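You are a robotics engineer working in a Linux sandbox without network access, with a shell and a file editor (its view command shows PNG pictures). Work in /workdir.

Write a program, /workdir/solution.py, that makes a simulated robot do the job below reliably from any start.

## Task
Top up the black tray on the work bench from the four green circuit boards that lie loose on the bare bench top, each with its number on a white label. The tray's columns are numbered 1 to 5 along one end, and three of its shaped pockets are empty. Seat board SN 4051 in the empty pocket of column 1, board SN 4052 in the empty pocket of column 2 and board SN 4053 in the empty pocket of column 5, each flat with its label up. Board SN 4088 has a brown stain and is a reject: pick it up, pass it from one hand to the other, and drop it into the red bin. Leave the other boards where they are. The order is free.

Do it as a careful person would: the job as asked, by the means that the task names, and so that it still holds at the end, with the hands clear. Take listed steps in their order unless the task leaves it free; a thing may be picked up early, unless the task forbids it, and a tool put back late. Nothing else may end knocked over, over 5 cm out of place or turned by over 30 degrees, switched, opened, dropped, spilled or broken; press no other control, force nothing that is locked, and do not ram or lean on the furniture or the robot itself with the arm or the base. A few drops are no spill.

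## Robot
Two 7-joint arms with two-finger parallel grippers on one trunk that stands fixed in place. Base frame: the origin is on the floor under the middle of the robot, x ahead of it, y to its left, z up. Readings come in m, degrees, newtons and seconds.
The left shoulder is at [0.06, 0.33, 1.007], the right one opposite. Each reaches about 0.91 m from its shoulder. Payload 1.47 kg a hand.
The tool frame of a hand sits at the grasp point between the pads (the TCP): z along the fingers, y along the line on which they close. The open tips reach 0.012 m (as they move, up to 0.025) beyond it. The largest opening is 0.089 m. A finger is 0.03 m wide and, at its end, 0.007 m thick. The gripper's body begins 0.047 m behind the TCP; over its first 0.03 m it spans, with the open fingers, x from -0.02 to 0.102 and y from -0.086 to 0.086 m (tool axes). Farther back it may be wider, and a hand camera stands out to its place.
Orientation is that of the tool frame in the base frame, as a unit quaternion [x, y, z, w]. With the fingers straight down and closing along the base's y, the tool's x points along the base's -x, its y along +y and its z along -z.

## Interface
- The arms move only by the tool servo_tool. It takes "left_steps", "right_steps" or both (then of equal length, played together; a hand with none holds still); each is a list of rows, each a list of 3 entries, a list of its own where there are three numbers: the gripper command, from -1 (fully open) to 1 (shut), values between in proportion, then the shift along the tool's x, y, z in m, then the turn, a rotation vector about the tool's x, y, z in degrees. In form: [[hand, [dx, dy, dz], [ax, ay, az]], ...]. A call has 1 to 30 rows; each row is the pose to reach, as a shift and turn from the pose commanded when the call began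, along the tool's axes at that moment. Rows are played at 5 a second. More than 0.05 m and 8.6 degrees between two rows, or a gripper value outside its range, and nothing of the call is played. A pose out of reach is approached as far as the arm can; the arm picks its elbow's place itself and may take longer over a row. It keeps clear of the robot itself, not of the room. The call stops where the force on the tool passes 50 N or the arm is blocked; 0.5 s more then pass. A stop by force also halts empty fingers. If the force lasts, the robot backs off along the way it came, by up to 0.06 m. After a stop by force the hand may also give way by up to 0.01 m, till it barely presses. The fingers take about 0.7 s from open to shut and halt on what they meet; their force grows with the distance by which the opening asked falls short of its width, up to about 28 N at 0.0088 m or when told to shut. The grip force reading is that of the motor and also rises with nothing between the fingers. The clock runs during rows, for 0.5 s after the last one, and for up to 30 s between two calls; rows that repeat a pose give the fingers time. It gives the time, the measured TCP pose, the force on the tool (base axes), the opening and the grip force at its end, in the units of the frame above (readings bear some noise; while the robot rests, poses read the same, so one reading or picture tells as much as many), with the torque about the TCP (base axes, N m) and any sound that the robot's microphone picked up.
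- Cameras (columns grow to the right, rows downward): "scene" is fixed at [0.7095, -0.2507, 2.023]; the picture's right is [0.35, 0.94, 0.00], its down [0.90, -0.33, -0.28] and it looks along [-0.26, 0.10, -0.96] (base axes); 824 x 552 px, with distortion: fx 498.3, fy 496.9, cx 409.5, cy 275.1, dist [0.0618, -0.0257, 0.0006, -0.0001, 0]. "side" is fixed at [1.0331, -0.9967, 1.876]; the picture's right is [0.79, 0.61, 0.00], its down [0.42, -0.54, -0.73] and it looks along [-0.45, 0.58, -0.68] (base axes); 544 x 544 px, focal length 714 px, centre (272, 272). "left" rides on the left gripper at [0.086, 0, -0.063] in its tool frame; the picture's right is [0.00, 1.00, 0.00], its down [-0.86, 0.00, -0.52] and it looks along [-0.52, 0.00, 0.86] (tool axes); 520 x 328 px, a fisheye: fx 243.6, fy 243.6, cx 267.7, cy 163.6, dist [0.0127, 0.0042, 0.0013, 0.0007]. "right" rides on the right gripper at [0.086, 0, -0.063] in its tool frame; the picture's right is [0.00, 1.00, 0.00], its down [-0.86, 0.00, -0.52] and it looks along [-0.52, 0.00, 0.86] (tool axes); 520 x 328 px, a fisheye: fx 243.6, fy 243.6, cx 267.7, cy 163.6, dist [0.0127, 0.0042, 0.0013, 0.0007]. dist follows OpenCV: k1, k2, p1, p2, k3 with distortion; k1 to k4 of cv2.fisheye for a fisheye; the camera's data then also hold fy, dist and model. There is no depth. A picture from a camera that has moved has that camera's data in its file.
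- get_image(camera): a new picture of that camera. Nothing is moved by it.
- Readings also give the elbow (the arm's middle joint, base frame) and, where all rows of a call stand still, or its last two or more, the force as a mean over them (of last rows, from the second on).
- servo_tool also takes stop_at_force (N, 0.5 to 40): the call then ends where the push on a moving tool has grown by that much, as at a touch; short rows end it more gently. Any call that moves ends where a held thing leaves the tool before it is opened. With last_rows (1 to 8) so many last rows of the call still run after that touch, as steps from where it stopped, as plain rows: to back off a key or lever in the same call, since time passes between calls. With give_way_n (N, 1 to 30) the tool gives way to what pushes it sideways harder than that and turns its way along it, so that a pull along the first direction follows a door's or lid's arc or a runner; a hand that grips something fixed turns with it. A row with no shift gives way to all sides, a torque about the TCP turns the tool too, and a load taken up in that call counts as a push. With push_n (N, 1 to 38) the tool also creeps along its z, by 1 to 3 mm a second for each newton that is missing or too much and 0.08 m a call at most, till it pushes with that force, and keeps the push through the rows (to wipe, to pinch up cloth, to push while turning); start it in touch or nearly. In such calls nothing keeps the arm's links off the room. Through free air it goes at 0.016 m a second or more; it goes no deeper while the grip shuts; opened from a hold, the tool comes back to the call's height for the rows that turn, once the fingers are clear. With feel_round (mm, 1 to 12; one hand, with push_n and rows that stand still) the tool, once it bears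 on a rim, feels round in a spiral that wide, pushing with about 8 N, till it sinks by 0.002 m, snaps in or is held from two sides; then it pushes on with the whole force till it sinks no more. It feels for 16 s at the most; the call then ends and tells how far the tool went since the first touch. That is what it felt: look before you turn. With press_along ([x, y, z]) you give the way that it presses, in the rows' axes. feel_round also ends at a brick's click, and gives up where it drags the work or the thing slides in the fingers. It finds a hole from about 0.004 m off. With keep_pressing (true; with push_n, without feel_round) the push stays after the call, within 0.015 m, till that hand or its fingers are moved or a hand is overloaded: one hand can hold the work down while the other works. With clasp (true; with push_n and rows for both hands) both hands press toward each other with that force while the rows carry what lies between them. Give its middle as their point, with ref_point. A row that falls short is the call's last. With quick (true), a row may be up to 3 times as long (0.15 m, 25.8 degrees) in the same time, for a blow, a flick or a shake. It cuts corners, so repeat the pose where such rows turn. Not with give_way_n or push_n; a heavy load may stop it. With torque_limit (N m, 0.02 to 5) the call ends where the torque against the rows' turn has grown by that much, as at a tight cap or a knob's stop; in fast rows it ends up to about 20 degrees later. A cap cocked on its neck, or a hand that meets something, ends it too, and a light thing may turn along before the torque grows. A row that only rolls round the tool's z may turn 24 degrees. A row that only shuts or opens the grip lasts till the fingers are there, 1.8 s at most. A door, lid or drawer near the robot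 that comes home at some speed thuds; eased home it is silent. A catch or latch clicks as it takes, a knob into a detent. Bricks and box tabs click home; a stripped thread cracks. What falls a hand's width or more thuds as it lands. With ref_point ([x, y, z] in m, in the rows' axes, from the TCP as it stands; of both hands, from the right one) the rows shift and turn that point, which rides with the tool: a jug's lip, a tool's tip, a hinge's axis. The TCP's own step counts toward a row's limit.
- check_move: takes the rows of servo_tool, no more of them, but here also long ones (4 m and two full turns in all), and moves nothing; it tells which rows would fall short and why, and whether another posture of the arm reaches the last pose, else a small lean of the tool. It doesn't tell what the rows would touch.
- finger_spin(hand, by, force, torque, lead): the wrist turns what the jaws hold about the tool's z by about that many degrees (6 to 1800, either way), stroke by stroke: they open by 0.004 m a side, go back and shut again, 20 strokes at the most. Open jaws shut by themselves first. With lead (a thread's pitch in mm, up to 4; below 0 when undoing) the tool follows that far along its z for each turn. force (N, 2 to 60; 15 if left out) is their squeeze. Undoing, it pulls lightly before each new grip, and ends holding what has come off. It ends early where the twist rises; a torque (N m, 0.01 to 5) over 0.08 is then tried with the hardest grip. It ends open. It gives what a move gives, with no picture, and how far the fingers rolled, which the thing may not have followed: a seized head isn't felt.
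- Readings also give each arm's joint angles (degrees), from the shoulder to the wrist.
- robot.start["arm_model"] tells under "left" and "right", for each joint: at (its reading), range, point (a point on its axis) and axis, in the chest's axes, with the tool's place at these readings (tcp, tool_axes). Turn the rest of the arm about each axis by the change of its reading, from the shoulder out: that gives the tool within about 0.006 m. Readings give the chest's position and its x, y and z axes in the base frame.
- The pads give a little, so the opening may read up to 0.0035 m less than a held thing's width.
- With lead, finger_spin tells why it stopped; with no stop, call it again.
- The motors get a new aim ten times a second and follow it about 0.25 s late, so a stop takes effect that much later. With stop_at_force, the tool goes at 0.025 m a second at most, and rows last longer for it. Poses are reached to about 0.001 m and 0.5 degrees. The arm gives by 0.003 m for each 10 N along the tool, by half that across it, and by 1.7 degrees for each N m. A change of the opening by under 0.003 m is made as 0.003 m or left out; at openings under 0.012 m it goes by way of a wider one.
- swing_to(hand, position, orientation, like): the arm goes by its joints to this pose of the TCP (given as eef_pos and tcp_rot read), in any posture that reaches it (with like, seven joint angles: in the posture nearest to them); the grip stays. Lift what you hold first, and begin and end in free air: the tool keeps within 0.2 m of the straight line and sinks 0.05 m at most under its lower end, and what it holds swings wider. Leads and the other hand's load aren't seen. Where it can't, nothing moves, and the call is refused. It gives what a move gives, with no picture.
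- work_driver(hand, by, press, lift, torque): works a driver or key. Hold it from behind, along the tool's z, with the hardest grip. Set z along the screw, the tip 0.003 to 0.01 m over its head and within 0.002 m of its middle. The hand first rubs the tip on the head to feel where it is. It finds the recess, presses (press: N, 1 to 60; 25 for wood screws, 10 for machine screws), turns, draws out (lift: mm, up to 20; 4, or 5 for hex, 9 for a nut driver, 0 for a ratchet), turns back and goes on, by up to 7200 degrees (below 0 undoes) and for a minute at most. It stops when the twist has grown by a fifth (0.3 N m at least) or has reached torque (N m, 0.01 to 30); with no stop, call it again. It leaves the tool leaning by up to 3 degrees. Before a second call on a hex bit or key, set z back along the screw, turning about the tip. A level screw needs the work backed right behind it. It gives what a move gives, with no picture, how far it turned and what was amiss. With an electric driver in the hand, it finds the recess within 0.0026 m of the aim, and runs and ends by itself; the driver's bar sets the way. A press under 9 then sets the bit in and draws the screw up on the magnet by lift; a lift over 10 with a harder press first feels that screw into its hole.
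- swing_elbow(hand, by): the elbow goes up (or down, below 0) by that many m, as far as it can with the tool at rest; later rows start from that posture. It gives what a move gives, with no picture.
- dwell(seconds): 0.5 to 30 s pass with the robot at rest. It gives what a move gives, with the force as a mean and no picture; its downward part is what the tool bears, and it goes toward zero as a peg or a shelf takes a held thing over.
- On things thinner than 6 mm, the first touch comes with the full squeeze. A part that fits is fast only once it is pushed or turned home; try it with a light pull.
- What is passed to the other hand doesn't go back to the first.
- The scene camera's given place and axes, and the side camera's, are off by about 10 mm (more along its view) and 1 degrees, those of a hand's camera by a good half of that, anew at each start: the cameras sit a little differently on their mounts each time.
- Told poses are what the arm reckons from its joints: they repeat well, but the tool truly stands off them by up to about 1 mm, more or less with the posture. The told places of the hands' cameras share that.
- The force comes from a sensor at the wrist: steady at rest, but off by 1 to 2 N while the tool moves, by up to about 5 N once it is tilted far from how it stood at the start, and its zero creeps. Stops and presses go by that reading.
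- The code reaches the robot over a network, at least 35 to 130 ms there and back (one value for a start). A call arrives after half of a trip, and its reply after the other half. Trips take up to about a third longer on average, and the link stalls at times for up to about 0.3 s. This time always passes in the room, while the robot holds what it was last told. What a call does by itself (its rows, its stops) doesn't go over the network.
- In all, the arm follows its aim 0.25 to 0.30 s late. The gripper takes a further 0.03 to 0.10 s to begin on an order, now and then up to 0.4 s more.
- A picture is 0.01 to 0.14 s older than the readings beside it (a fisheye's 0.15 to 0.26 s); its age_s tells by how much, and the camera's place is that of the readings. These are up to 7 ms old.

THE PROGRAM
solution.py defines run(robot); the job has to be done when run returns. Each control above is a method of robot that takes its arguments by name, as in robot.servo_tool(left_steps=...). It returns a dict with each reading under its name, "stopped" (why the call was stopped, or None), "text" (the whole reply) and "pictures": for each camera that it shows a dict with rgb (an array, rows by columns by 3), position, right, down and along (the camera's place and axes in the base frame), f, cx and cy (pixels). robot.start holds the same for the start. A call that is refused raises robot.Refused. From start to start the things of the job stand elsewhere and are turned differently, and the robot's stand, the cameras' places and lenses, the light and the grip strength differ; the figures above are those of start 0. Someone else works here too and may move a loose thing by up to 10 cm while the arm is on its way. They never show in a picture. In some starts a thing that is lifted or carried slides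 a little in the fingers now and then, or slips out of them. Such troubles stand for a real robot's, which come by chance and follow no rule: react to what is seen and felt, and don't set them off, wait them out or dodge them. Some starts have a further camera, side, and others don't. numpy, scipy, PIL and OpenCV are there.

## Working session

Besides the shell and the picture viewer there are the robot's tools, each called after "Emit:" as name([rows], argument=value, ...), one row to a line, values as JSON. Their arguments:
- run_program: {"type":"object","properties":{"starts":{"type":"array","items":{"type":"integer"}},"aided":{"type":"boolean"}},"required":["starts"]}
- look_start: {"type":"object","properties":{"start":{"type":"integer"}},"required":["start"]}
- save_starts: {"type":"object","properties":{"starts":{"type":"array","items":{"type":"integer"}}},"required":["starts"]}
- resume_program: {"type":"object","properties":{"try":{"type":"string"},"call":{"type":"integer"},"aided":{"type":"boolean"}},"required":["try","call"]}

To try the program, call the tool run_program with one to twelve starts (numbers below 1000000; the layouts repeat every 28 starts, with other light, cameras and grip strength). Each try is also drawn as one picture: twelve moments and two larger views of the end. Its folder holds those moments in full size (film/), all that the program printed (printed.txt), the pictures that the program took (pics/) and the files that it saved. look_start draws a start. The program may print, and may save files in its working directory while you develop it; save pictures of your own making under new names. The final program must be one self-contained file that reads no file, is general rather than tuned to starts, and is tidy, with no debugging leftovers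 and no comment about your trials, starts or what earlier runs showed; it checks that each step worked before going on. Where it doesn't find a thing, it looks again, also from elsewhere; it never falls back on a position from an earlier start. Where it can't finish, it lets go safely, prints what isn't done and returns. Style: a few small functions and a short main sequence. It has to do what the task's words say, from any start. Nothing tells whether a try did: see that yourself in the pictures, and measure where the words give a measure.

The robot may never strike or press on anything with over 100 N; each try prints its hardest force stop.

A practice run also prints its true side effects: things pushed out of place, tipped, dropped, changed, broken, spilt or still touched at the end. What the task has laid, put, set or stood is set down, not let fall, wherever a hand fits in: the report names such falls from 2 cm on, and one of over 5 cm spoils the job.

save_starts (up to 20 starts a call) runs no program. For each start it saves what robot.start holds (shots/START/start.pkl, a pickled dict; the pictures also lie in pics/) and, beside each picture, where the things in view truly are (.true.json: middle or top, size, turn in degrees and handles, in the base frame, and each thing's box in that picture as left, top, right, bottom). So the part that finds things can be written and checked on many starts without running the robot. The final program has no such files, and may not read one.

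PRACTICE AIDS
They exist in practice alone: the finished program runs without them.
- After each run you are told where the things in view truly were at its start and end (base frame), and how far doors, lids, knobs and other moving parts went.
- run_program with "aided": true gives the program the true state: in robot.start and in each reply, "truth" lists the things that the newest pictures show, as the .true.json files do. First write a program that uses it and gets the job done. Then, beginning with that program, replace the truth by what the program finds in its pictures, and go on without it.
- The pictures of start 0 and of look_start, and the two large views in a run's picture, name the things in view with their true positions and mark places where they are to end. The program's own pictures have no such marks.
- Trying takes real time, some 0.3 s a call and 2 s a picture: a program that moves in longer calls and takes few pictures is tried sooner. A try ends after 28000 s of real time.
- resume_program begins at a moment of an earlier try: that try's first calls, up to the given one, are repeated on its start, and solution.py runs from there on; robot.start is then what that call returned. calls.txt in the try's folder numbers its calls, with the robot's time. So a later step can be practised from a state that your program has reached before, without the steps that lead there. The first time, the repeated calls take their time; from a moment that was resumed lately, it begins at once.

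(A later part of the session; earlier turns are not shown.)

View /workdir/dev/v/g.png

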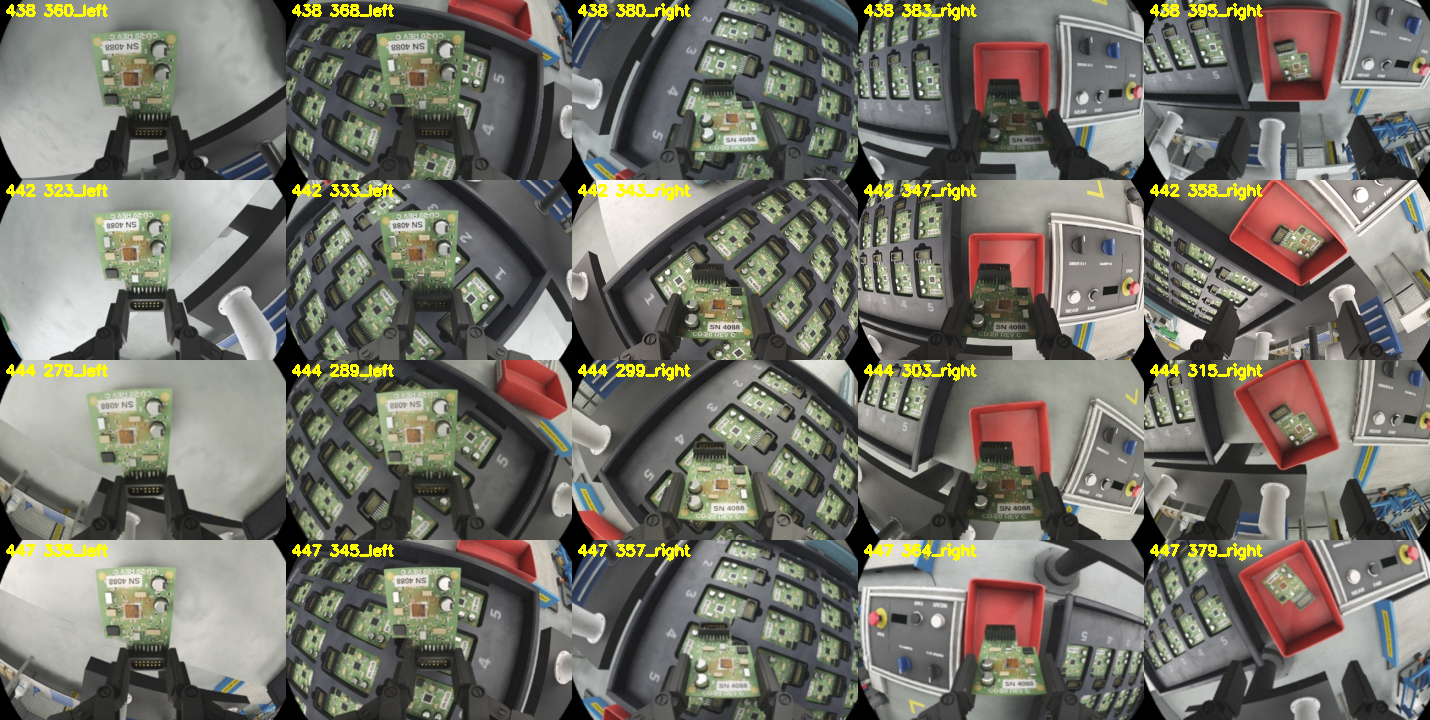

